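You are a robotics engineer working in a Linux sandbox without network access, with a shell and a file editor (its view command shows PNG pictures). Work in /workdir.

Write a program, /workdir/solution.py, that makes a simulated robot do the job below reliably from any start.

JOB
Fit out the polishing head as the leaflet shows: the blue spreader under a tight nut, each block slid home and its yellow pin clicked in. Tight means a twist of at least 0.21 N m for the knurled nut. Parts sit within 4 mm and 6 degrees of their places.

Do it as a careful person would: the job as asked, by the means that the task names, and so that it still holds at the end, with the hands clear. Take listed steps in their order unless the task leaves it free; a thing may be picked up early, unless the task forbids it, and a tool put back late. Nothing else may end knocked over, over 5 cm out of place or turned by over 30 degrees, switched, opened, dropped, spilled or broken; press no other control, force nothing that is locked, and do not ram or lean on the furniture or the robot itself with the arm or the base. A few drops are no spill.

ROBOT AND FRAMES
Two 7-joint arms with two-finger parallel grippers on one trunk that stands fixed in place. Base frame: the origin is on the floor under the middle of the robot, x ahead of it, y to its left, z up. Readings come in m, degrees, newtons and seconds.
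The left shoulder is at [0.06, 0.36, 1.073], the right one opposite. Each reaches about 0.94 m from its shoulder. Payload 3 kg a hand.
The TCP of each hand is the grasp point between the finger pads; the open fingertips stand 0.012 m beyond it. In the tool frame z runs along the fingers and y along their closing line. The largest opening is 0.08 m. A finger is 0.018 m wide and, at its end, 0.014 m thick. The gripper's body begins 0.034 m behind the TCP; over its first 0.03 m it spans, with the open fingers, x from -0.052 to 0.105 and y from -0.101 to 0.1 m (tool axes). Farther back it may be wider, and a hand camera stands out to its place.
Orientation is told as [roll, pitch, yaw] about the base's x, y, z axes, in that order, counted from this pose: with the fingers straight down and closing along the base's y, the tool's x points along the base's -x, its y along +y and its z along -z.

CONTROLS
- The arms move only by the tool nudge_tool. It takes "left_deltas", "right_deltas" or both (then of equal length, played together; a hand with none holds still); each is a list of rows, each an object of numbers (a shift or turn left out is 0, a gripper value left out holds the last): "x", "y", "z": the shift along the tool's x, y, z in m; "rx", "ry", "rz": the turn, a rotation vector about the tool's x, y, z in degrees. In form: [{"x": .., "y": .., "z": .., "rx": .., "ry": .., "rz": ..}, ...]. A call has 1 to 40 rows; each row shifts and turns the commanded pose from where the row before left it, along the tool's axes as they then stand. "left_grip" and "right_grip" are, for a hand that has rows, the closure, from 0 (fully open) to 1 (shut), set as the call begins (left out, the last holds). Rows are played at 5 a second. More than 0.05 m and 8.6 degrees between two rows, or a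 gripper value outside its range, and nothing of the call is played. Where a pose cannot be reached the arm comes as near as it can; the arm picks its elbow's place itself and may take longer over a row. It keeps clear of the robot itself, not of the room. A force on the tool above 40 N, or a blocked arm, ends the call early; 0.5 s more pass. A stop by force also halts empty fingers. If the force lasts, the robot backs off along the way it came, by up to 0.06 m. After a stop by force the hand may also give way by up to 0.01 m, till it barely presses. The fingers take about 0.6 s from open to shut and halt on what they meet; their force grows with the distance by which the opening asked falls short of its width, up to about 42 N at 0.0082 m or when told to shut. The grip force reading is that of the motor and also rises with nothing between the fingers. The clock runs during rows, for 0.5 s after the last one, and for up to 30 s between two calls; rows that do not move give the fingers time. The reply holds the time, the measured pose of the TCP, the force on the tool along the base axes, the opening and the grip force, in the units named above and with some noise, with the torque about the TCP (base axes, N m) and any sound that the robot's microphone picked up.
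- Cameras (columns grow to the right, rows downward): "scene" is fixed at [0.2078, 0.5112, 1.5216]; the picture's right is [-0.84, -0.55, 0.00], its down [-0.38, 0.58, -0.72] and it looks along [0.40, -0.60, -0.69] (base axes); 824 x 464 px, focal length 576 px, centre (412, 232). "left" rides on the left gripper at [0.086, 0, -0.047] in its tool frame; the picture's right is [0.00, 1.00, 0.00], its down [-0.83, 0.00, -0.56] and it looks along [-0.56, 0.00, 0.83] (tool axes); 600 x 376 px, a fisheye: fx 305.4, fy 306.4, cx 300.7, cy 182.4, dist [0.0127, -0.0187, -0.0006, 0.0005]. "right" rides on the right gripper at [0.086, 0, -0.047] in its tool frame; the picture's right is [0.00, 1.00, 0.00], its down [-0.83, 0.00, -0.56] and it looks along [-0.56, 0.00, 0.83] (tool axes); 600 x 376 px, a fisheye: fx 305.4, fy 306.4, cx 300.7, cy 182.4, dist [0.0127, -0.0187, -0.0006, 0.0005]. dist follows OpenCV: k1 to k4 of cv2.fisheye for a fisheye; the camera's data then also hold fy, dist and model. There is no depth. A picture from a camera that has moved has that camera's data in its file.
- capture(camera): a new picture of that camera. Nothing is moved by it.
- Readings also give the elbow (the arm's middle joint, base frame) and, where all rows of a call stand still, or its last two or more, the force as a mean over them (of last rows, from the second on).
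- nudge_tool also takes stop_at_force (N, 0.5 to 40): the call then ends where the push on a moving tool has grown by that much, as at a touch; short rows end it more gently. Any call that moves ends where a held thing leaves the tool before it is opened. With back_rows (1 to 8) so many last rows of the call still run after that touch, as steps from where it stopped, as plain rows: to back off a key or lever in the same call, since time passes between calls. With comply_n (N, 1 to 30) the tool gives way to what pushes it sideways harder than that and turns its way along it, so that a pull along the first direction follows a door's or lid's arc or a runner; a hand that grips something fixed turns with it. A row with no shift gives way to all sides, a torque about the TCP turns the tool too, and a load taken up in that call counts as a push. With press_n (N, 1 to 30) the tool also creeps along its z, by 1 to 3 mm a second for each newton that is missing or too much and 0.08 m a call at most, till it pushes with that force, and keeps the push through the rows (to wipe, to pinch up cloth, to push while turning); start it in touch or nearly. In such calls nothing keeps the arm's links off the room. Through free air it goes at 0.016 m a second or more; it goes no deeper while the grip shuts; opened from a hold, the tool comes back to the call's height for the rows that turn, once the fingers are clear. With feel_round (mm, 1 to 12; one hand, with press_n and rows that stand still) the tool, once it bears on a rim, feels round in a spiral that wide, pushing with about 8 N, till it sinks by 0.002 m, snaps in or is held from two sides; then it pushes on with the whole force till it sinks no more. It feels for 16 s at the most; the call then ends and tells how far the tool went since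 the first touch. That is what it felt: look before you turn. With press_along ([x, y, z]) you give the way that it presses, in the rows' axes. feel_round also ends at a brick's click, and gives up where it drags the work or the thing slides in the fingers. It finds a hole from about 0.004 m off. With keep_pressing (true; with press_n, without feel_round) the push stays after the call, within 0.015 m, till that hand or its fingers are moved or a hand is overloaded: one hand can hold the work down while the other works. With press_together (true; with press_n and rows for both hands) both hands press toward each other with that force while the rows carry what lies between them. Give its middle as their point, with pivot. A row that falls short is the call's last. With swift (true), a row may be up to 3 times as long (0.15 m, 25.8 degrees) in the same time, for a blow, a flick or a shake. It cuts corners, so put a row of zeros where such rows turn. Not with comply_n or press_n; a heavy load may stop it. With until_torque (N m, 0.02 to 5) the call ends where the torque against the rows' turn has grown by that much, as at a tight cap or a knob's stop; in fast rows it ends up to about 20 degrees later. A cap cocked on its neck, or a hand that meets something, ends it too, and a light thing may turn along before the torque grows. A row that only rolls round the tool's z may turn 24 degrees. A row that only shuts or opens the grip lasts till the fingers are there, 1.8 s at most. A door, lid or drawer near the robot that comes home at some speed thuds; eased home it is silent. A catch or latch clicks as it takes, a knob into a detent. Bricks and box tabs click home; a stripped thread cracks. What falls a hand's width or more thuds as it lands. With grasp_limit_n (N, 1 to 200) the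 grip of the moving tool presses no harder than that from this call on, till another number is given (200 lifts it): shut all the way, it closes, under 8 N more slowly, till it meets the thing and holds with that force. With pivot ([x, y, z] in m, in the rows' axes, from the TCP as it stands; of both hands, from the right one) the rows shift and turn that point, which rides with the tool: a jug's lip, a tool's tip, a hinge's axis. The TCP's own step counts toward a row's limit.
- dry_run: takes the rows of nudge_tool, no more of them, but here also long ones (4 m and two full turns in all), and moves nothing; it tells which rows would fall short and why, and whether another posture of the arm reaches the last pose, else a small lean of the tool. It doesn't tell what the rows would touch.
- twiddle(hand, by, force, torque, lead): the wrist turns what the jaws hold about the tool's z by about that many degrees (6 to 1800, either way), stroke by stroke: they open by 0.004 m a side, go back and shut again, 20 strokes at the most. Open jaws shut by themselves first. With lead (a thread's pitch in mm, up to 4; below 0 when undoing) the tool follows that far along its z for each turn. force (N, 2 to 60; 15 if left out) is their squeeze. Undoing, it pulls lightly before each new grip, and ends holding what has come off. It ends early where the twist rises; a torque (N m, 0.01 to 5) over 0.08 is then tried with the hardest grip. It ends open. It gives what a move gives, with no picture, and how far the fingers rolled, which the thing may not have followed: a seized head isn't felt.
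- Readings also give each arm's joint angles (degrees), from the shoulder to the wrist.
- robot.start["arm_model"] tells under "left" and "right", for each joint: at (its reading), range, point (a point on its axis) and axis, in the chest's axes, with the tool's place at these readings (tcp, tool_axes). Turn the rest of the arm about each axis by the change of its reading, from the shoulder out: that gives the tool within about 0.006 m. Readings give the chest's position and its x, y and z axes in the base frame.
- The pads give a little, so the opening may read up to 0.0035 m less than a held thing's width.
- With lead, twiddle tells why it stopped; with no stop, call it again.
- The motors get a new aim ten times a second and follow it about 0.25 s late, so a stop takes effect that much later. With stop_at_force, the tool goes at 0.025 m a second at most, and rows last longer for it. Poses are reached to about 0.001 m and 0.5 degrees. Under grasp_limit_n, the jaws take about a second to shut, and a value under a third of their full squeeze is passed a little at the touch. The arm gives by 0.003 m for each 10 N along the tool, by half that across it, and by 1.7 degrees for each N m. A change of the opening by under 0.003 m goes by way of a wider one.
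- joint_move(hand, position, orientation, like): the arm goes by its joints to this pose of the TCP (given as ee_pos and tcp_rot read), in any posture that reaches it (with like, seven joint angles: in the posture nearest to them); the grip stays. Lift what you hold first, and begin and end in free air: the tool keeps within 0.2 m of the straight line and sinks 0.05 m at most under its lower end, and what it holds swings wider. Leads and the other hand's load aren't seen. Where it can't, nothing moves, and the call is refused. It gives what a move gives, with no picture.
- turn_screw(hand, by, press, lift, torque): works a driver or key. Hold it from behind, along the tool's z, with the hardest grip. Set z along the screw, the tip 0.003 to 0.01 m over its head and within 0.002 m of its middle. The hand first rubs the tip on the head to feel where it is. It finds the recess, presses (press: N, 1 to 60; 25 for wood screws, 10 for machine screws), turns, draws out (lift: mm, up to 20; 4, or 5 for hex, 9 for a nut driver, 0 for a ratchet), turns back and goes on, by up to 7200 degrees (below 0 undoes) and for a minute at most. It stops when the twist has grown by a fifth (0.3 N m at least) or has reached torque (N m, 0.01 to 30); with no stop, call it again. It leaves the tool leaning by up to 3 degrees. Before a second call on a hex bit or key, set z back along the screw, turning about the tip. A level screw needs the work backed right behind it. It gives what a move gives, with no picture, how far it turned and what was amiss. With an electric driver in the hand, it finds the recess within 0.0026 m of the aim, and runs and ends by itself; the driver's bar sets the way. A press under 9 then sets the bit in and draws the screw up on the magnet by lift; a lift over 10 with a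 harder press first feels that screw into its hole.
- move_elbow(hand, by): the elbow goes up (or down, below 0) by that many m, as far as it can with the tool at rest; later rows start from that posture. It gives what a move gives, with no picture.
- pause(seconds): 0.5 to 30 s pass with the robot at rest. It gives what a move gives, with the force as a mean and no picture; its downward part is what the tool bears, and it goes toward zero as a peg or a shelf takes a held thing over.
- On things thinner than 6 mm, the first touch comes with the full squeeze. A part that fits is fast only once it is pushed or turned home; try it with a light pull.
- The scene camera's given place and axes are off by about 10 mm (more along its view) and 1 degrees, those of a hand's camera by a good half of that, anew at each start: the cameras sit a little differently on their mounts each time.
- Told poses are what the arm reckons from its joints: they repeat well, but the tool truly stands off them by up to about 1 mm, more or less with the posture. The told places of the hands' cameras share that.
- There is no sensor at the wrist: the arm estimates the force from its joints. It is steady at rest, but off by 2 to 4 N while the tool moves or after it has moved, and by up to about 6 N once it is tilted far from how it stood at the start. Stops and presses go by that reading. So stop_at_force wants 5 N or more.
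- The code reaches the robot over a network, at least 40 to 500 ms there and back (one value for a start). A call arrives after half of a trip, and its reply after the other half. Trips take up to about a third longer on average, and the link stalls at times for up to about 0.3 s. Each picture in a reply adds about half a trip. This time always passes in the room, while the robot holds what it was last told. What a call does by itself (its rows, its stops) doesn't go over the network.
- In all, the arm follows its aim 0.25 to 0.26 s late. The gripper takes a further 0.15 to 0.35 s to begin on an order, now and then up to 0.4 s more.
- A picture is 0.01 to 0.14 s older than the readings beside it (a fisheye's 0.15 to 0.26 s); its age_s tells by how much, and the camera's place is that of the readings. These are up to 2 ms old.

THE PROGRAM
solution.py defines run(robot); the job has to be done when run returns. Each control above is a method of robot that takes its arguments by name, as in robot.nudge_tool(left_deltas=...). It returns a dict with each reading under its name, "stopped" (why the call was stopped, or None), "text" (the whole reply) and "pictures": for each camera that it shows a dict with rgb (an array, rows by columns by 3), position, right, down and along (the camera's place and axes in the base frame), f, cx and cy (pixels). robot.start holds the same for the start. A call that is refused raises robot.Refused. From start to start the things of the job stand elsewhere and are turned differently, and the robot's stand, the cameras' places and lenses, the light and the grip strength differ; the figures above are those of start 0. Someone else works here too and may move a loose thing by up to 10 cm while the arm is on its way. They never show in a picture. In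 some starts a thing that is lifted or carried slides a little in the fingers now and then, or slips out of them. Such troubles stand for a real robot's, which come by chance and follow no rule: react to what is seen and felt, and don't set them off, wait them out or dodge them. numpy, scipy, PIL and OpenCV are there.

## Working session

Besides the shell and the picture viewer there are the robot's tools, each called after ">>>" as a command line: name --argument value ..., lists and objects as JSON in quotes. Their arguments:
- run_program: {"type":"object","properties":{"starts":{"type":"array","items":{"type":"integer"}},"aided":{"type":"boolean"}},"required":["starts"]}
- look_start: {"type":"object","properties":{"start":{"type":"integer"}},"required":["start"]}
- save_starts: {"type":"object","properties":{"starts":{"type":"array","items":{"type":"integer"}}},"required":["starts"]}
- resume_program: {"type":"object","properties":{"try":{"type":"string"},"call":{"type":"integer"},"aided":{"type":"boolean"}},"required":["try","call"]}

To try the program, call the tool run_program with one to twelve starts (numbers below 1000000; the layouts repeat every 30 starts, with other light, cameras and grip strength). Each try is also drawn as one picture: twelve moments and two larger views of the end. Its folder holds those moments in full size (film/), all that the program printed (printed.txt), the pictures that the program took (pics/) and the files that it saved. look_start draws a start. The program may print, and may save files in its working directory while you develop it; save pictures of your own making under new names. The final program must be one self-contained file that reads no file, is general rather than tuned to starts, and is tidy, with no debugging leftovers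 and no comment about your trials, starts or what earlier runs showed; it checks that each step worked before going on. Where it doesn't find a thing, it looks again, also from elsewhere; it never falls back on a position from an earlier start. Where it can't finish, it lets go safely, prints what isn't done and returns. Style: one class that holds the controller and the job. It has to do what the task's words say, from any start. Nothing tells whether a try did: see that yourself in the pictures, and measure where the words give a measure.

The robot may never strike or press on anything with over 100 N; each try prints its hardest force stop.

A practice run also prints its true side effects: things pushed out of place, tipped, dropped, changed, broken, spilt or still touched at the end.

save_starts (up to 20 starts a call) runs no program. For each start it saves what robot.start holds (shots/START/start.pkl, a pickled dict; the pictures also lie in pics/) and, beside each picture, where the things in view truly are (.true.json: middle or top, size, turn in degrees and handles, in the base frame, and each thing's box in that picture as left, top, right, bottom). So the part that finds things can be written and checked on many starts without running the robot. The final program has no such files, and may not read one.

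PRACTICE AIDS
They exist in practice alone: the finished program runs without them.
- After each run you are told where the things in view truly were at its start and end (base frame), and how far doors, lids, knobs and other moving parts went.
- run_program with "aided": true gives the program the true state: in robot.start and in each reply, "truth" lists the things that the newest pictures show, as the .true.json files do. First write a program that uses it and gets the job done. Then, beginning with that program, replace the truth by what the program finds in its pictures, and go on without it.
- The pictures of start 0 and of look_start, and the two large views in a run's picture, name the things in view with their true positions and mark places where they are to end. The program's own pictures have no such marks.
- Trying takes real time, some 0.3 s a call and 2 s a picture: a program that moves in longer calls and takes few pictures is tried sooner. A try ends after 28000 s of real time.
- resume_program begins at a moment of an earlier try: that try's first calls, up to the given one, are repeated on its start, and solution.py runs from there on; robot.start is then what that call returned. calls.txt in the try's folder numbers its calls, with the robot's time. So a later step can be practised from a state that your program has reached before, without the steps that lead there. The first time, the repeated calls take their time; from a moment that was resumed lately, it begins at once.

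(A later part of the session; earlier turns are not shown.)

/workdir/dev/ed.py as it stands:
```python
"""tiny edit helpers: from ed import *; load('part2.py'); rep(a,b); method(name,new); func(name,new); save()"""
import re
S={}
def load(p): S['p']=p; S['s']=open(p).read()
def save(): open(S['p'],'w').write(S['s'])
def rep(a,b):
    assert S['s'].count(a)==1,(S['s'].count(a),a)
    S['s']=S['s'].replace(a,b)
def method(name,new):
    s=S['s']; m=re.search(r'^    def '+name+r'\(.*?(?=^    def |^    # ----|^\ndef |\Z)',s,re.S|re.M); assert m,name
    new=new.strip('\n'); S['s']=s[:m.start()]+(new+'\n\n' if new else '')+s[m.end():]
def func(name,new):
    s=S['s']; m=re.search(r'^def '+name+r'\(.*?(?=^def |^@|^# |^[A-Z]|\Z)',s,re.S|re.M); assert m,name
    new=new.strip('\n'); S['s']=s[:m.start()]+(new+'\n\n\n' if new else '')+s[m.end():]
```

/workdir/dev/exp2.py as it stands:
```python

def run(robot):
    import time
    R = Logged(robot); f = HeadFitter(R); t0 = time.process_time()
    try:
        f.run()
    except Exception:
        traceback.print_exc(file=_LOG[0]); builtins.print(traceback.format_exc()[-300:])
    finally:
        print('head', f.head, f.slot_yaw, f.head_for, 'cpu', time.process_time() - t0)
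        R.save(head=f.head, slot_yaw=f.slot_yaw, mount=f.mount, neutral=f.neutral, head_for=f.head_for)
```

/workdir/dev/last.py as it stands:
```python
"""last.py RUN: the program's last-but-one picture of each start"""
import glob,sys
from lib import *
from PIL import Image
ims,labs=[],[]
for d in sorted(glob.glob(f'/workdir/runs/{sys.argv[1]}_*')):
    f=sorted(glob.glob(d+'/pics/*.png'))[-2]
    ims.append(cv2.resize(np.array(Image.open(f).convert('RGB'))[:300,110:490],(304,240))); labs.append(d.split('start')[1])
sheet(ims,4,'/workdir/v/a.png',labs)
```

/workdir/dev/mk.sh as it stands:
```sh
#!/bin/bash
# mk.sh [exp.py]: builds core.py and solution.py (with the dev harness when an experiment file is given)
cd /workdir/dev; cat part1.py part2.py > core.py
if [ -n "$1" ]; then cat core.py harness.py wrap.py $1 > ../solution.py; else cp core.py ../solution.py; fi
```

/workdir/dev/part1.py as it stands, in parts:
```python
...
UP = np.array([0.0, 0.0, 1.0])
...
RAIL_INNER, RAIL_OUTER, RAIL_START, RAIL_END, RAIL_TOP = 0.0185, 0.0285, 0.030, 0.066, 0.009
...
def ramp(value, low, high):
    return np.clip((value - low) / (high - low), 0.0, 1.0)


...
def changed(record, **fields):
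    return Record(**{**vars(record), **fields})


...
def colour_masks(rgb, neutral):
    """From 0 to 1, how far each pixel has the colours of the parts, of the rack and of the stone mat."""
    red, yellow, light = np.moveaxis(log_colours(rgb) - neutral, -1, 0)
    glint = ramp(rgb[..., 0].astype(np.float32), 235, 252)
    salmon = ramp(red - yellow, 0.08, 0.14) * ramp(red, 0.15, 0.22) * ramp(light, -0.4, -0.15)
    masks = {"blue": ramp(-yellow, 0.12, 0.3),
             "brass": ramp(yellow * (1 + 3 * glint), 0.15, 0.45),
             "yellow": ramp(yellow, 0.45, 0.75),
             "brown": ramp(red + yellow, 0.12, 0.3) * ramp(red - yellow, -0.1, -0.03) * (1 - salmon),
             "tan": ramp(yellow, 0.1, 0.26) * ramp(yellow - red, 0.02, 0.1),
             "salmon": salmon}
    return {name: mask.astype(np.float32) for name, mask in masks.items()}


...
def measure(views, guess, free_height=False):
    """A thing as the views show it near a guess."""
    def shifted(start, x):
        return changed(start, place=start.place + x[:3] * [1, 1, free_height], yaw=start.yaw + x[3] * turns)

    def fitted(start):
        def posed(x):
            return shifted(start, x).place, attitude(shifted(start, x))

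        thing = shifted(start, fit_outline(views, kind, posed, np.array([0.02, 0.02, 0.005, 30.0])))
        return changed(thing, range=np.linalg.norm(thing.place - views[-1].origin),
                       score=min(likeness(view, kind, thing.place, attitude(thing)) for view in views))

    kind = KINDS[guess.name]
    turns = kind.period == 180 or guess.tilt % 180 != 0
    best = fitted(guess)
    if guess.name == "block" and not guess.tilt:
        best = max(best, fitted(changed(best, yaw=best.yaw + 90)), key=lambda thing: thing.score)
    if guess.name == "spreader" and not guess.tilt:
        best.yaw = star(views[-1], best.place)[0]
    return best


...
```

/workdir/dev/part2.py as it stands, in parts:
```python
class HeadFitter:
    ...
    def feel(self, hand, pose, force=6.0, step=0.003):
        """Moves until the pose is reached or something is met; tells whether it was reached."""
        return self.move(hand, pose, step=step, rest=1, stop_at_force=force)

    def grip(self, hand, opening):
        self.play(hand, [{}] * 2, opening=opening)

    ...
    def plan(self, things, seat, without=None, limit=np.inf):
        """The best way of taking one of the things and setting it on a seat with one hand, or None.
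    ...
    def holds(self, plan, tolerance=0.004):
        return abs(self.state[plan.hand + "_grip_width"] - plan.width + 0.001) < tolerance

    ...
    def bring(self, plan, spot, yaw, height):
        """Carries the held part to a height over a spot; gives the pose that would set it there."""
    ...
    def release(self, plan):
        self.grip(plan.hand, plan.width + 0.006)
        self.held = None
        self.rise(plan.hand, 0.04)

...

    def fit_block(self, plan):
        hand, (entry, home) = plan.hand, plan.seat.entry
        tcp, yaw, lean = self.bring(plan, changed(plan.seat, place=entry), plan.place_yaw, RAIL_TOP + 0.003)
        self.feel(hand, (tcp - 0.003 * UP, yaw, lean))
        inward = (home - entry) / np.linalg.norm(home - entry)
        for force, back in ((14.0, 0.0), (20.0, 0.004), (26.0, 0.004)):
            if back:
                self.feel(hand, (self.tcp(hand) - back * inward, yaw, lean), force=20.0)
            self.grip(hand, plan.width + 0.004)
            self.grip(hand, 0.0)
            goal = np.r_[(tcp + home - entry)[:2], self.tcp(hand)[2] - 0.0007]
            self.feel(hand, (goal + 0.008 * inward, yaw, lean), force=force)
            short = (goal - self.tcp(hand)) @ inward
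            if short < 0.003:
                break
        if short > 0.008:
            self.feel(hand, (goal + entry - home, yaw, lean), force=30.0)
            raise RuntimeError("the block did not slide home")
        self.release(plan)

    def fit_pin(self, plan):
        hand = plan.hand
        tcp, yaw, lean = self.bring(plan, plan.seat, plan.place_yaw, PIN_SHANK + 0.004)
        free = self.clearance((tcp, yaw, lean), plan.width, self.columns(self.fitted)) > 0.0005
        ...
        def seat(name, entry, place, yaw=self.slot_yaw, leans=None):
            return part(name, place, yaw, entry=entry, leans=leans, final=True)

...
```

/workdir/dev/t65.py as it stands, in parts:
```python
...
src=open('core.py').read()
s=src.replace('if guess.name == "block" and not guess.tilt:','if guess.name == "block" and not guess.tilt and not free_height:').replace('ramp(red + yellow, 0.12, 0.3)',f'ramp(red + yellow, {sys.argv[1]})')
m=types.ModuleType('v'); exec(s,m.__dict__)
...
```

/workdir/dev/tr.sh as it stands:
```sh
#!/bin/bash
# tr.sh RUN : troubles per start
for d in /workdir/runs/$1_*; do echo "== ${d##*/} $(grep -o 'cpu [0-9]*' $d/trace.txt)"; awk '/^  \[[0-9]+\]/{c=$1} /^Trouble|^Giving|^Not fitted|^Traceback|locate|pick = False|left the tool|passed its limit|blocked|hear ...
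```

```bash
cd /workdir/dev; cat > e1.py <<'EOF'
import sys; sys.path.insert(0,'/workdir/dev')
from ed import *
load('part1.py')
rep('ramp(red + yellow, 0.12, 0.3)','ramp(red + yellow, 0.1, 0.24)')
rep('if guess.name == "block" and not guess.tilt:','if guess.name == "block" and not guess.tilt and not free_height:')
save()
load('part2.py')
method('fit_block','''
    def fit_block(self, plan):
        """Sets the block on the disc and slides it home, letting it settle in the fingers before each push."""
        hand, (entry, home) = plan.hand, plan.seat.entry
        tcp, yaw, lean = self.bring(plan, changed(plan.seat, place=entry), plan.place_yaw, RAIL_TOP + 0.003)
        self.feel(hand, (tcp - 0.003 * UP, yaw, lean))
        inward = (home - entry) / np.linalg.norm(home - entry)
        for force, shift in ((14.0, 0.004), (20.0, -0.004), (26.0, -0.004)):
            self.feel(hand, (self.tcp(hand) + shift * inward, yaw, lean), force=force)
            self.grip(hand, plan.width + 0.004)
            self.grip(hand, 0.0)
            if not self.holds(plan):
                raise RuntimeError("the block has left the fingers")
            goal = np.r_[(tcp + home - entry)[:2], self.tcp(hand)[2] - 0.0007]
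            self.feel(hand, (goal + 0.008 * inward, yaw, lean), force=force)
            short = (goal - self.tcp(hand)) @ inward
            if short < 0.003:
                break
        if short > 0.008:
            self.feel(hand, (goal + entry - home, yaw, lean), force=30.0)
            raise RuntimeError("the block did not slide home")
        self.release(plan)
''')
save()
EOF
python3 e1.py; ./mk.sh exp2.py; grep -h -A12 '> fit_block' ../runs/027_start286/trace.txt | grep -E 'grip: 1.0' | head; grep -c . ../solution.py
```

```text
  [176] nudge r {deltas: 2, grip: 1.0} t332.0 [0.8646, -0.1561, 0.7955] [0.0, 15.0, -134.9] F[1.0, -0.2, 2.1] Tz0.3 w0.0338 q[-5, 77, 38, 48, -35, 51, -203] e[0.39, -0.34, 1.08]  
  [233] nudge r {deltas: 2, grip: 1.0} t437.7 [0.8652, -0.2948, 0.7945] [0.1, 15.2, 135.0] F[0.1, -1.3, 2.9] Tz0.66 w0.0338 q[-3, 68, 17, 56, -36, 52, -112] e[0.38, -0.35, 1.12]  
  [258] nudge r {deltas: 2, grip: 1.0} t478.6 [0.7272, -0.1556, 0.7969] [-0.1, -0.1, -45.2] F[0.1, -0.6, 2.4] Tz0.23 w0.0338 q[21, 47, -4, 90, 4, 43, 60] e[0.33, -0.26, 1.23]  
  [337] nudge r {deltas: 2, grip: 1.0} t628.4 [0.7264, -0.2946, 0.8087] [-0.1, 0.0, 45.1] F[1.2, -0.8, 1.6] Tz0.32 w0.0334 q[0, 42, 7, 98, -7, 40, -35] e[0.33, -0.35, 1.26]  
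1459
```

```bash
cd /workdir/dev; cat ../runs/0{18,19,2}*/trace.txt | awk '/^> fit_block/{f=1} /^< is_seated|^Trouble/{f=0} f&&/grip: 1.0/{for(i=1;i<=NF;i++) if($i~/^w0/) print $i}' | sort | uniq -c
```

```text
      2 w0.0
      1 w0.0333
      2 w0.0334
     11 w0.0335
     61 w0.0336
     47 w0.0337
     77 w0.0338
     17 w0.0339
      1 w0.0414
     11 w0.0416
     10 w0.0417
     20 w0.0418
      4 w0.0419
```

>>> run_program --starts '[289,297,298,299,300,301,302,303,304,305,306,307]'

```text
start 289: the program ran to its end; ended at 726 s after 394 calls; force stops 0; side effects: none; picture: runs/028_start289/film.png
truly, at the start (base frame, m): water spreader middle [0.727, 0.183, 0.724], turned 138.0 degrees; abrasive block middle [0.617, -0.059, 0.738], turned -170.0 degrees; abrasive block middle [0.688, 0.073, 0.738], turned -9.0 degrees; abrasive block middle [0.589, 0.145, 0.738], turned 6.0 degrees; abrasive block middle [0.742, 0.299, 0.738], turned 136.0 degrees; knurled nut middle [0.606, 0.018, 0.728], turned 22.0 degrees; locking pin middle [0.592, -0.158, 0.747], turned -92.0 degrees; locking pin middle [0.59, -0.198, 0.747], turned -92.0 degrees; locking pin middle [0.589, -0.237, 0.747], turned -92.0 degrees; locking pin middle [0.587, -0.277, 0.747], turned -92.0 degrees; pin rack middle [0.59, -0.218, 0.731], turned -92.0 degrees; laid stone strip middle [0.858, 0.312, 0.728], turned 44.0 degrees; laid stone strip middle [0.868, 0.259, 0.728], turned -46.0 degrees; laid stone strip middle [0.855, 0.207, 0.728], turned 44.0 degrees; laid stone strip middle [0.871, 0.364, 0.728], turned -46.0 degrees; laid stone strip middle [0.881, 0.312, 0.728], turned 44.0 degrees
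truly, at the end (base frame, m): water spreader middle [0.795, -0.126, 0.773], turned 32.0 degrees; abrasive block middle [0.836, -0.165, 0.782], turned -45.0 degrees; abrasive block middle [0.835, -0.084, 0.782], turned 45.0 degrees; abrasive block middle [0.755, -0.084, 0.782], turned -45.0 degrees; abrasive block middle [0.755, -0.166, 0.782], turned -135.0 degrees; knurled nut middle [0.795, -0.125, 0.786], turned 178.0 degrees; locking pin middle [0.861, -0.059, 0.769], turned 86.0 degrees; locking pin middle [0.861, -0.192, 0.769], turned 2.0 degrees; locking pin middle [0.728, -0.058, 0.769], turned -178.0 degrees; locking pin middle [0.728, -0.192, 0.769], turned -59.0 degrees; pin rack middle [0.59, -0.217, 0.731], turned -92.0 degrees

start 297: the program ran to its end; ended at 689 s after 403 calls; force stops 0; side effects: none; picture: runs/028_start297/film.png
truly, at the start (base frame, m): water spreader middle [0.584, -0.007, 0.724], turned 173.0 degrees; abrasive block middle [0.668, -0.038, 0.738], turned -76.0 degrees; abrasive block middle [0.643, 0.244, 0.738], turned -33.0 degrees; abrasive block middle [0.605, 0.151, 0.738], turned -2.0 degrees; abrasive block middle [0.726, 0.146, 0.738], turned -30.0 degrees; knurled nut middle [0.767, 0.256, 0.728], turned 81.0 degrees; locking pin middle [0.651, -0.139, 0.747], turned -80.0 degrees; locking pin middle [0.659, -0.178, 0.747], turned -80.0 degrees; locking pin middle [0.666, -0.218, 0.747], turned -80.0 degrees; locking pin middle [0.673, -0.257, 0.747], turned -80.0 degrees; pin rack middle [0.662, -0.198, 0.731], turned -80.0 degrees
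truly, at the end (base frame, m): water spreader middle [0.796, -0.125, 0.773], turned -180.0 degrees; abrasive block middle [0.835, -0.084, 0.782], turned 45.0 degrees; abrasive block middle [0.754, -0.165, 0.782], turned -135.0 degrees; abrasive block middle [0.836, -0.165, 0.782], turned -45.0 degrees; abrasive block middle [0.755, -0.084, 0.782], turned 135.0 degrees; knurled nut middle [0.795, -0.125, 0.786], turned -118.0 degrees; locking pin middle [0.729, -0.191, 0.769], turned -58.0 degrees; locking pin middle [0.728, -0.058, 0.769], turned -177.0 degrees; locking pin middle [0.861, -0.191, 0.769], turned 5.0 degrees; locking pin middle [0.862, -0.058, 0.769], turned 91.0 degrees

start 298: the program ran to its end; ended at 772 s after 387 calls; force stops 0; side effects: none; picture: runs/028_start298/film.png
truly, at the start (base frame, m): water spreader middle [0.789, -0.012, 0.724], turned 42.0 degrees; abrasive block middle [0.585, -0.2, 0.738], turned 22.0 degrees; abrasive block middle [0.484, 0.257, 0.738], turned -98.0 degrees; abrasive block middle [0.505, 0.107, 0.738], turned -111.0 degrees; abrasive block middle [0.636, 0.182, 0.738], turned -102.0 degrees; knurled nut middle [0.553, -0.023, 0.728], turned 145.0 degrees; locking pin middle [0.497, -0.141, 0.747], turned -88.0 degrees; locking pin middle [0.498, -0.181, 0.747], turned -88.0 degrees; locking pin middle [0.5, -0.221, 0.747], turned -88.0 degrees; locking pin middle [0.501, -0.261, 0.747], turned -88.0 degrees; laid stone strip middle [0.755, 0.207, 0.728], turned 44.0 degrees; laid stone strip middle [0.753, 0.102, 0.728], turned 44.0 degrees; laid stone strip middle [0.766, 0.154, 0.728], turned -46.0 degrees; pin rack middle [0.499, -0.201, 0.731], turned -88.0 degrees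; laid stone strip middle [0.779, 0.207, 0.728], turned 44.0 degrees; laid stone strip middle [0.777, 0.101, 0.728], turned 44.0 degrees
truly, at the end (base frame, m): water spreader middle [0.695, -0.124, 0.773], turned -135.0 degrees; abrasive block middle [0.735, -0.084, 0.782], turned -135.0 degrees; abrasive block middle [0.655, -0.084, 0.782], turned 135.0 degrees; abrasive block middle [0.736, -0.165, 0.782], turned -45.0 degrees; abrasive block middle [0.654, -0.165, 0.782], turned 45.0 degrees; knurled nut middle [0.695, -0.125, 0.786], turned -50.0 degrees; locking pin middle [0.761, -0.059, 0.769], turned 93.0 degrees; locking pin middle [0.761, -0.191, 0.769], turned 5.0 degrees; locking pin middle [0.628, -0.058, 0.769], turned -175.0 degrees; locking pin middle [0.628, -0.191, 0.769], turned -57.0 degrees; pin rack middle [0.499, -0.201, 0.731], turned -88.0 degrees

start 299: the program ran to its end; ended at 991 s after 481 calls; force stops 0; side effects: none; picture: runs/028_start299/film.png
truly, at the start (base frame, m): water spreader middle [0.747, 0.101, 0.724], turned 121.0 degrees; abrasive block middle [0.615, 0.04, 0.738], turned 9.0 degrees; abrasive block middle [0.625, 0.14, 0.738], turned -46.0 degrees; abrasive block middle [0.742, 0.252, 0.738], turned 99.0 degrees; abrasive block middle [0.715, 0.347, 0.738], turned 109.0 degrees; knurled nut middle [0.626, 0.311, 0.728], turned -81.0 degrees; locking pin middle [0.607, -0.059, 0.747], turned -95.0 degrees; locking pin middle [0.604, -0.099, 0.747], turned -95.0 degrees; locking pin middle [0.6, -0.139, 0.747], turned -95.0 degrees; locking pin middle [0.597, -0.179, 0.747], turned -95.0 degrees; pin rack middle [0.602, -0.119, 0.731], turned -95.0 degrees; laid stone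 strip middle [0.853, 0.202, 0.728], turned 44.0 degrees; laid stone strip middle [0.855, 0.307, 0.728], turned 44.0 degrees; laid stone strip middle [0.866, 0.254, 0.728], turned -46.0 degrees
truly, at the end (base frame, m): water spreader middle [0.795, -0.025, 0.773], turned 180.0 degrees; abrasive block middle [0.836, 0.016, 0.782], turned -136.0 degrees; abrasive block middle [0.754, -0.065, 0.782], turned 45.0 degrees; abrasive block middle [0.755, 0.016, 0.782], turned 135.0 degrees; abrasive block middle [0.835, -0.066, 0.782], turned -45.0 degrees; knurled nut middle [0.795, -0.025, 0.786], turned -72.0 degrees; locking pin middle [0.861, 0.041, 0.769], turned -150.0 degrees; locking pin middle [0.729, -0.092, 0.769], turned -83.0 degrees; locking pin middle [0.729, 0.041, 0.769], turned -90.0 degrees; locking pin middle [0.861, -0.092, 0.77], turned 12.0 degrees

start 300: the program ran to its end; ended at 593 s after 348 calls; force stops 0; side effects: none; picture: runs/028_start300/film.png
truly, at the start (base frame, m): water spreader middle [0.583, 0.011, 0.724], turned 8.0 degrees; abrasive block middle [0.647, -0.314, 0.738], turned -108.0 degrees; abrasive block middle [0.602, -0.1, 0.738], turned 158.0 degrees; abrasive block middle [0.644, 0.259, 0.738], turned -104.0 degrees; abrasive block middle [0.68, 0.07, 0.738], turned -49.0 degrees; knurled nut middle [0.611, 0.17, 0.728], turned -10.0 degrees; locking pin middle [0.555, -0.185, 0.747], turned -98.0 degrees; locking pin middle [0.55, -0.225, 0.747], turned -98.0 degrees; locking pin middle [0.544, -0.264, 0.747], turned -98.0 degrees; locking pin middle [0.538, -0.304, 0.747], turned -98.0 degrees; pin rack middle [0.547, -0.245, 0.731], turned -98.0 degrees; laid stone strip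 middle [0.805, 0.157, 0.728], turned 44.0 degrees; laid stone strip middle [0.803, 0.052, 0.728], turned 44.0 degrees; laid stone strip middle [0.816, 0.104, 0.728], turned -46.0 degrees; laid stone strip middle [0.818, 0.209, 0.728], turned -46.0 degrees; laid stone strip middle [0.829, 0.156, 0.728], turned 44.0 degrees
truly, at the end (base frame, m): water spreader middle [0.744, -0.175, 0.773], turned 0.0 degrees; abrasive block middle [0.785, -0.216, 0.782], turned -45.0 degrees; abrasive block middle [0.785, -0.134, 0.782], turned 45.0 degrees; abrasive block middle [0.704, -0.215, 0.782], turned 45.0 degrees; abrasive block middle [0.704, -0.134, 0.782], turned -45.0 degrees; knurled nut middle [0.745, -0.175, 0.786], turned 148.0 degrees; locking pin middle [0.811, -0.109, 0.769], turned 93.0 degrees; locking pin middle [0.811, -0.242, 0.769], turned 3.0 degrees; locking pin middle [0.679, -0.109, 0.769], turned -177.0 degrees; locking pin middle [0.679, -0.241, 0.769], turned -63.0 degrees; pin rack middle [0.547, -0.245, 0.731], turned -98.0 degrees

start 301: the program ran to its end; ended at 727 s after 414 calls; force stops 0; side effects: none; picture: runs/028_start301/film.png
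truly, at the start (base frame, m): water spreader middle [0.679, 0.221, 0.724], turned -12.0 degrees; abrasive block middle [0.644, -0.011, 0.738], turned -11.0 degrees; abrasive block middle [0.744, 0.071, 0.738], turned 19.0 degrees; abrasive block middle [0.598, 0.203, 0.738], turned -27.0 degrees; abrasive block middle [0.772, 0.157, 0.741], turned 141.0 degrees; knurled nut middle [0.773, 0.27, 0.728], turned 168.0 degrees; locking pin middle [0.627, -0.144, 0.747], turned -80.0 degrees; locking pin middle [0.634, -0.183, 0.747], turned -80.0 degrees; locking pin middle [0.642, -0.223, 0.747], turned -80.0 degrees; locking pin middle [0.649, -0.262, 0.747], turned -80.0 degrees; pin rack middle [0.638, -0.203, 0.731], turned -80.0 degrees; laid stone strip middle [0.858, 0.312, 0.728], turned 44.0 degrees; laid stone strip middle [0.868, 0.259, 0.728], turned -46.0 degrees; laid stone strip middle [0.855, 0.207, 0.728], turned 44.0 degrees; laid stone strip middle [0.871, 0.365, 0.728], turned -46.0 degrees; laid stone strip middle [0.881, 0.312, 0.728], turned 44.0 degrees
truly, at the end (base frame, m): water spreader middle [0.795, -0.124, 0.773], turned -46.0 degrees; abrasive block middle [0.836, -0.165, 0.782], turned 135.0 degrees; abrasive block middle [0.755, -0.084, 0.782], turned 135.0 degrees; abrasive block middle [0.835, -0.084, 0.782], turned 45.0 degrees; abrasive block middle [0.754, -0.166, 0.782], turned -135.0 degrees; knurled nut middle [0.795, -0.125, 0.786], turned -59.0 degrees; locking pin middle [0.728, -0.059, 0.769], turned -176.0 degrees; locking pin middle [0.728, -0.192, 0.769], turned -58.0 degrees; locking pin middle [0.861, -0.191, 0.769], turned 4.0 degrees; locking pin middle [0.862, -0.058, 0.77], turned 92.0 degrees; pin rack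 middle [0.638, -0.203, 0.731], turned -80.0 degrees

start 302: the program ran to its end; ended at 710 s after 357 calls; force stops 0; side effects: none; picture: runs/028_start302/film.png
truly, at the start (base frame, m): water spreader middle [0.689, 0.108, 0.724], turned -23.0 degrees; abrasive block middle [0.558, 0.091, 0.738], turned 29.0 degrees; abrasive block middle [0.653, 0.353, 0.738], turned -89.0 degrees; abrasive block middle [0.552, 0.332, 0.738], turned 13.0 degrees; abrasive block middle [0.574, 0.219, 0.738], turned -20.0 degrees; knurled nut middle [0.502, 0.169, 0.728], turned -152.0 degrees; locking pin middle [0.494, -0.035, 0.747], turned -64.0 degrees; locking pin middle [0.511, -0.071, 0.747], turned -64.0 degrees; locking pin middle [0.529, -0.107, 0.747], turned -64.0 degrees; locking pin middle [0.546, -0.143, 0.747], turned -64.0 degrees; pin rack middle [0.52, -0.089, 0.731], turned -64.0 degrees; laid stone strip middle [0.755, 0.307, 0.728], turned 44.0 degrees; laid stone strip middle [0.768, 0.359, 0.728], turned -46.0 degrees; laid stone strip middle [0.758, 0.412, 0.728], turned 44.0 degrees; laid stone strip middle [0.766, 0.254, 0.728], turned -46.0 degrees; laid stone strip middle [0.753, 0.202, 0.728], turned 44.0 degrees
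truly, at the end (base frame, m): water spreader middle [0.696, -0.025, 0.773], turned 44.0 degrees; abrasive block middle [0.736, -0.065, 0.782], turned 135.0 degrees; abrasive block middle [0.655, -0.066, 0.782], turned 45.0 degrees; abrasive block middle [0.654, 0.015, 0.782], turned -45.0 degrees; abrasive block middle [0.736, 0.015, 0.782], turned -135.0 degrees; knurled nut middle [0.695, -0.025, 0.786], turned 156.0 degrees; locking pin middle [0.762, 0.041, 0.769], turned -153.0 degrees; locking pin middle [0.628, 0.041, 0.769], turned -169.0 degrees; locking pin middle [0.629, -0.092, 0.769], turned -35.0 degrees; pin rack middle [0.52, -0.089, 0.731], turned -64.0 degrees

start 303: the program ran to its end; ended at 754 s after 370 calls; force stops 0; side effects: none; picture: runs/028_start303/film.png
truly, at the start (base frame, m): water spreader middle [0.712, -0.1, 0.724], turned 25.0 degrees; abrasive block middle [0.662, -0.18, 0.738], turned -28.0 degrees; abrasive block middle [0.605, -0.042, 0.738], turned 0.0 degrees; abrasive block middle [0.621, 0.074, 0.738], turned 58.0 degrees; abrasive block middle [0.726, 0.143, 0.738], turned 31.0 degrees; knurled nut middle [0.731, 0.052, 0.728], turned 109.0 degrees; locking pin middle [0.647, -0.259, 0.747], turned -97.0 degrees; locking pin middle [0.642, -0.298, 0.747], turned -97.0 degrees; locking pin middle [0.637, -0.338, 0.747], turned -97.0 degrees; locking pin middle [0.632, -0.378, 0.747], turned -97.0 degrees; pin rack middle [0.639, -0.318, 0.731], turned -97.0 degrees; laid stone strip middle [0.858, 0.212, 0.728], turned 44.0 degrees; laid stone strip middle [0.855, 0.107, 0.728], turned 44.0 degrees; laid stone strip middle [0.868, 0.159, 0.728], turned -46.0 degrees; laid stone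 strip middle [0.871, 0.264, 0.728], turned -46.0 degrees; laid stone strip middle [0.881, 0.212, 0.728], turned 44.0 degrees
truly, at the end (base frame, m): water spreader middle [0.796, -0.226, 0.773], turned 135.0 degrees; abrasive block middle [0.835, -0.266, 0.782], turned 135.0 degrees; abrasive block middle [0.836, -0.185, 0.782], turned -135.0 degrees; abrasive block middle [0.755, -0.184, 0.782], turned 135.0 degrees; abrasive block middle [0.755, -0.266, 0.782], turned -135.0 degrees; knurled nut middle [0.795, -0.225, 0.786], turned -102.0 degrees; locking pin middle [0.862, -0.158, 0.769], turned 90.0 degrees; locking pin middle [0.728, -0.159, 0.769], turned -174.0 degrees; locking pin middle [0.728, -0.291, 0.769], turned -55.0 degrees; locking pin middle [0.862, -0.292, 0.769], turned 7.0 degrees; pin rack middle [0.64, -0.318, 0.731], turned -97.0 degrees

start 304: the program ran to its end; ended at 650 s after 379 calls; force stops 0; side effects: none; picture: runs/028_start304/film.png
truly, at the start (base frame, m): water spreader middle [0.692, 0.045, 0.724], turned -161.0 degrees; abrasive block middle [0.593, -0.098, 0.738], turned -101.0 degrees; abrasive block middle [0.602, 0.052, 0.738], turned 31.0 degrees; abrasive block middle [0.631, 0.198, 0.738], turned 4.0 degrees; abrasive block middle [0.731, 0.336, 0.738], turned 124.0 degrees; knurled nut middle [0.732, 0.176, 0.728], turned 115.0 degrees; locking pin middle [0.681, -0.08, 0.747], turned -75.0 degrees; locking pin middle [0.692, -0.118, 0.747], turned -75.0 degrees; locking pin middle [0.702, -0.157, 0.747], turned -75.0 degrees; locking pin middle [0.713, -0.195, 0.747], turned -75.0 degrees; pin rack middle [0.697, -0.138, 0.731], turned -75.0 degrees; laid stone strip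 middle [0.855, 0.257, 0.728], turned 44.0 degrees; laid stone strip middle [0.866, 0.204, 0.728], turned -46.0 degrees; laid stone strip middle [0.853, 0.152, 0.728], turned 44.0 degrees; laid stone strip middle [0.868, 0.309, 0.728], turned -46.0 degrees; laid stone strip middle [0.879, 0.256, 0.728], turned 44.0 degrees
truly, at the end (base frame, m): water spreader middle [0.796, -0.076, 0.773], turned 90.0 degrees; abrasive block middle [0.835, -0.116, 0.782], turned 135.0 degrees; abrasive block middle [0.755, -0.034, 0.782], turned -45.0 degrees; abrasive block middle [0.836, -0.034, 0.782], turned 45.0 degrees; abrasive block middle [0.754, -0.115, 0.782], turned -135.0 degrees; knurled nut middle [0.795, -0.075, 0.786], turned -86.0 degrees; locking pin middle [0.729, -0.009, 0.769], turned -111.0 degrees; locking pin middle [0.728, -0.142, 0.769], turned -69.0 degrees; locking pin middle [0.861, -0.142, 0.769], turned -133.0 degrees; locking pin middle [0.862, -0.008, 0.77], turned -180.0 degrees

start 305: the program ran to its end; ended at 772 s after 347 calls; force stops 0; side effects: none; picture: runs/028_start305/film.png
truly, at the start (base frame, m): water spreader middle [0.599, 0.239, 0.724], turned 79.0 degrees; abrasive block middle [0.637, 0.01, 0.738], turned 154.0 degrees; abrasive block middle [0.678, 0.172, 0.738], turned 18.0 degrees; abrasive block middle [0.665, 0.087, 0.738], turned 179.0 degrees; abrasive block middle [0.727, 0.271, 0.738], turned -113.0 degrees; knurled nut middle [0.587, 0.089, 0.728], turned 99.0 degrees; locking pin middle [0.604, -0.088, 0.747], turned -77.0 degrees; locking pin middle [0.613, -0.127, 0.747], turned -77.0 degrees; locking pin middle [0.623, -0.166, 0.747], turned -77.0 degrees; locking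 pin middle [0.632, -0.205, 0.747], turned -77.0 degrees; pin rack middle [0.618, -0.147, 0.731], turned -77.0 degrees; laid stone strip middle [0.855, 0.257, 0.728], turned 44.0 degrees; laid stone strip middle [0.853, 0.152, 0.728], turned 44.0 degrees; laid stone strip middle [0.866, 0.204, 0.728], turned -46.0 degrees; laid stone strip middle [0.868, 0.309, 0.728], turned -46.0 degrees
truly, at the end (base frame, m): water spreader middle [0.795, -0.074, 0.773], turned 0.0 degrees; abrasive block middle [0.836, -0.035, 0.782], turned 45.0 degrees; abrasive block middle [0.754, -0.034, 0.782], turned 135.0 degrees; abrasive block middle [0.835, -0.116, 0.782], turned -45.0 degrees; abrasive block middle [0.754, -0.116, 0.782], turned 45.0 degrees; knurled nut middle [0.795, -0.075, 0.786], turned -104.0 degrees; locking pin middle [0.861, -0.009, 0.77], turned 90.0 degrees; locking pin middle [0.728, -0.009, 0.769], turned -173.0 degrees; locking pin middle [0.729, -0.142, 0.769], turned -55.0 degrees; locking pin middle [0.861, -0.142, 0.77], turned 17.0 degrees; pin rack middle [0.618, -0.147, 0.731], turned -77.0 degrees

start 306: the program ran to its end; ended at 622 s after 345 calls; force stops 0; side effects: none; picture: runs/028_start306/film.png
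truly, at the start (base frame, m): water spreader middle [0.617, -0.03, 0.724], turned -4.0 degrees; abrasive block middle [0.562, 0.208, 0.738], turned 162.0 degrees; abrasive block middle [0.516, -0.113, 0.738], turned 170.0 degrees; abrasive block middle [0.521, 0.038, 0.738], turned 36.0 degrees; abrasive block middle [0.62, 0.081, 0.738], turned -124.0 degrees; knurled nut middle [0.613, -0.302, 0.728], turned 122.0 degrees; locking pin middle [0.522, -0.208, 0.747], turned -88.0 degrees; locking pin middle [0.523, -0.248, 0.747], turned -88.0 degrees; locking pin middle [0.524, -0.288, 0.747], turned -88.0 degrees; locking pin middle [0.526, -0.328, 0.747], turned -88.0 degrees; pin rack middle [0.524, -0.268, 0.731], turned -88.0 degrees
truly, at the end (base frame, m): water spreader middle [0.695, -0.175, 0.773], turned -45.0 degrees; abrasive block middle [0.654, -0.135, 0.782], turned 135.0 degrees; abrasive block middle [0.735, -0.216, 0.782], turned -45.0 degrees; abrasive block middle [0.655, -0.216, 0.782], turned 45.0 degrees; abrasive block middle [0.736, -0.135, 0.782], turned 45.0 degrees; knurled nut middle [0.695, -0.175, 0.786], turned -76.0 degrees; locking pin middle [0.761, -0.109, 0.769], turned 93.0 degrees; locking pin middle [0.761, -0.242, 0.769], turned 4.0 degrees; locking pin middle [0.629, -0.109, 0.769], turned -177.0 degrees; locking pin middle [0.629, -0.241, 0.769], turned -33.0 degrees; pin rack middle [0.524, -0.268, 0.731], turned -88.0 degrees

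start 307: the program ran to its end; ended at 660 s after 343 calls; force stops 0; side effects: none; picture: runs/028_start307/film.png
truly, at the start (base frame, m): water spreader middle [0.681, 0.012, 0.724], turned -89.0 degrees; abrasive block middle [0.58, 0.124, 0.738], turned -73.0 degrees; abrasive block middle [0.651, -0.077, 0.738], turned -66.0 degrees; abrasive block middle [0.605, 0.019, 0.738], turned 161.0 degrees; abrasive block middle [0.701, 0.099, 0.738], turned 110.0 degrees; knurled nut middle [0.796, -0.095, 0.728], turned 100.0 degrees; locking pin middle [0.577, -0.237, 0.747], turned -71.0 degrees; locking pin middle [0.59, -0.275, 0.747], turned -71.0 degrees; locking pin middle [0.603, -0.313, 0.747], turned -71.0 degrees; locking pin middle [0.615, -0.35, 0.747], turned -71.0 degrees; laid stone strip middle [0.805, 0.107, 0.728], turned 44.0 degrees; laid stone strip middle [0.818, 0.159, 0.728], turned -46.0 degrees; laid stone strip middle [0.816, 0.054, 0.728], turned -46.0 degrees; laid stone strip middle [0.829, 0.107, 0.728], turned 44.0 degrees; laid stone strip middle [0.808, 0.212, 0.728], turned 44.0 degrees; laid stone strip middle [0.803, 0.002, 0.728], turned 44.0 degrees
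truly, at the end (base frame, m): water spreader middle [0.746, -0.225, 0.773], turned -90.0 degrees; abrasive block middle [0.785, -0.266, 0.782], turned -45.0 degrees; abrasive block middle [0.705, -0.184, 0.782], turned 135.0 degrees; abrasive block middle [0.785, -0.184, 0.782], turned 45.0 degrees; abrasive block middle [0.704, -0.265, 0.782], turned -135.0 degrees; knurled nut middle [0.745, -0.225, 0.786], turned 8.0 degrees; locking pin middle [0.679, -0.291, 0.769], turned -31.0 degrees; locking pin middle [0.679, -0.159, 0.769], turned -92.0 degrees; locking pin middle [0.811, -0.291, 0.769], turned 87.0 degrees; locking pin middle [0.812, -0.158, 0.769], turned 179.0 degrees; pin rack middle [0.596, -0.294, 0.731], turned -71.0 degrees
```

```bash
cd /workdir/dev; ./tr.sh 028; python3 t46.py 028 | tail -14; python3 last.py 028; for d in ../runs/028*; do tail -2 $d/trace.txt | head -1; done | sort | uniq -c
```

```text
== 028_start289 cpu 13
    [242] STOP:stopped in row 13 (left hand): the held thing left the tool; the commanded pose is now the measured one {'heard': '
    [242] Trouble: the left arm was stopped: stopped in row 13 (left hand): the held thing left the tool; the commanded pose is now the meas
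    [256]     locate <block@[0.6768 0.1644 0.7202] y155.9 t0 s0.97>
== 028_start297 cpu 15
    [256] STOP:stopped in row 17 (right hand): the held thing left the tool; the commanded pose is now the measured one {'heard': 
    [256] Trouble: the right arm was stopped: stopped in row 17 (right hand): the held thing left the tool; the commanded pose is now the me
    [272]     locate <block@[0.6319 0.1533 0.7195] y84.3 t0 s0.98>
== 028_start298 cpu 17
    [80]     locate <block@[0.4834 0.2576 0.7193] y81.6 t0 s0.97>
== 028_start299 cpu 52
    [175] STOP:stopped in row 8 (left hand): the held thing left the tool; the commanded pose is now the measured one 
    [175] Trouble: the left arm was stopped: stopped in row 8 (left hand): the held thing left the tool; the commanded pose is now the measu
    [189]     locate <block@[0.6198 0.0302 0.7194] y166.3 t0 s0.97>
    [203] STOP:stopped in row 22 (left hand): the held thing left the tool; the commanded pose is now the measured one {'heard': '
    [203] Trouble: the left arm was stopped: stopped in row 22 (left hand): the held thing left the tool; the commanded pose is now the meas
    [217]     locate <block@[0.7063 0.0968 0.7194] y35.7 t0 s0.95>
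    [279]     locate <block@[0.6139 0.0332 0.7194] y0.0 t0 s0.96>
== 028_start300 cpu 10
== 028_start301 cpu 14
== 028_start302 cpu 12
== 028_start303 cpu 23
    [146] STOP:stopped in row 22 (right hand): the held thing left the tool; the commanded pose is now the measured one {'heard': 
    [146] Trouble: the right arm was stopped: stopped in row 22 (right hand): the held thing left the tool; the commanded pose is now the me
    [160]     locate <block@[ 0.7619 -0.0605  0.7193] y155.1 t0 s0.97>
== 028_start304 cpu 18
== 028_start305 cpu 13
    [161] < pick = False
== 028_start306 cpu 11
    [217] < pick = False
== 028_start307 cpu 13
028_start304 lean 0  0.7296 -0.009 touch5.6 | FR20 z-0.2 d(0.0,-0.7) 8s CLICK => < is_seated = True
028_start304 lean 0  0.7294 -0.142 touch5.1 | FR20 z-0.1 d(-1.4,0.0) 9s CLICK => < is_seated = True
028_start305 lean 30  0.862  -0.008 touch5.6 | FR8 z0.8 d(-0.7,0.6) 7s CLICK => < is_seated = True
028_start305 lean 20  0.862  -0.141 touch9.0 | FR8 z0.9 d(-0.4,-0.1) 8s CLICK => < is_seated = True
028_start305 lean 0  0.7291 -0.008 touch5.5 | FR20 z-0.7 d(-0.6,0.7) 7s CLICK => < is_seated = True
028_start305 lean 0  0.7291 -0.141 touch7.4 | FR20 z-0.6 d(-0.2,0.9) 8s CLICK => < is_seated = True
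028_start306 lean 0  0.761  -0.108 touch5.5 | FR20 z0.0 d(-0.6,-0.2) 7s CLICK => < is_seated = True
028_start306 lean 0  0.7614 -0.241 touch5.2 | FR20 z-0.2 d(1.3,-0.4) 7s CLICK => < is_seated = True
028_start306 lean 0  0.6281 -0.109 touch5.1 | FR20 z-0.2 d(0.0,0.5) 8s CLICK => < is_seated = True
028_start306 lean 0  0.6285 -0.242 touch5.2 | FR20 z-0.6 d(1.3,0.6) 10s CLICK => < is_seated = True
028_start307 lean 0  0.8121 -0.157 touch5.3 | FR20 z-0.3 d(0.0,-0.1) 4s CLICK => < is_seated = True
028_start307 lean 0  0.8124 -0.290 touch4.6 | FR20 z-0.9 d(-0.7,-0.3) 8s CLICK => < is_seated = True
028_start307 lean 0  0.6792 -0.158 touch6.6 | FR20 z1.0 d(-0.6,-0.2) 4s CLICK => < is_seated = True
028_start307 lean 0  0.6794 -0.291 touch5.0 | FR20 z-0.7 d(0.2,0.2) 7s CLICK => < is_seated = True
     12 The polishing head is fitted out.
```

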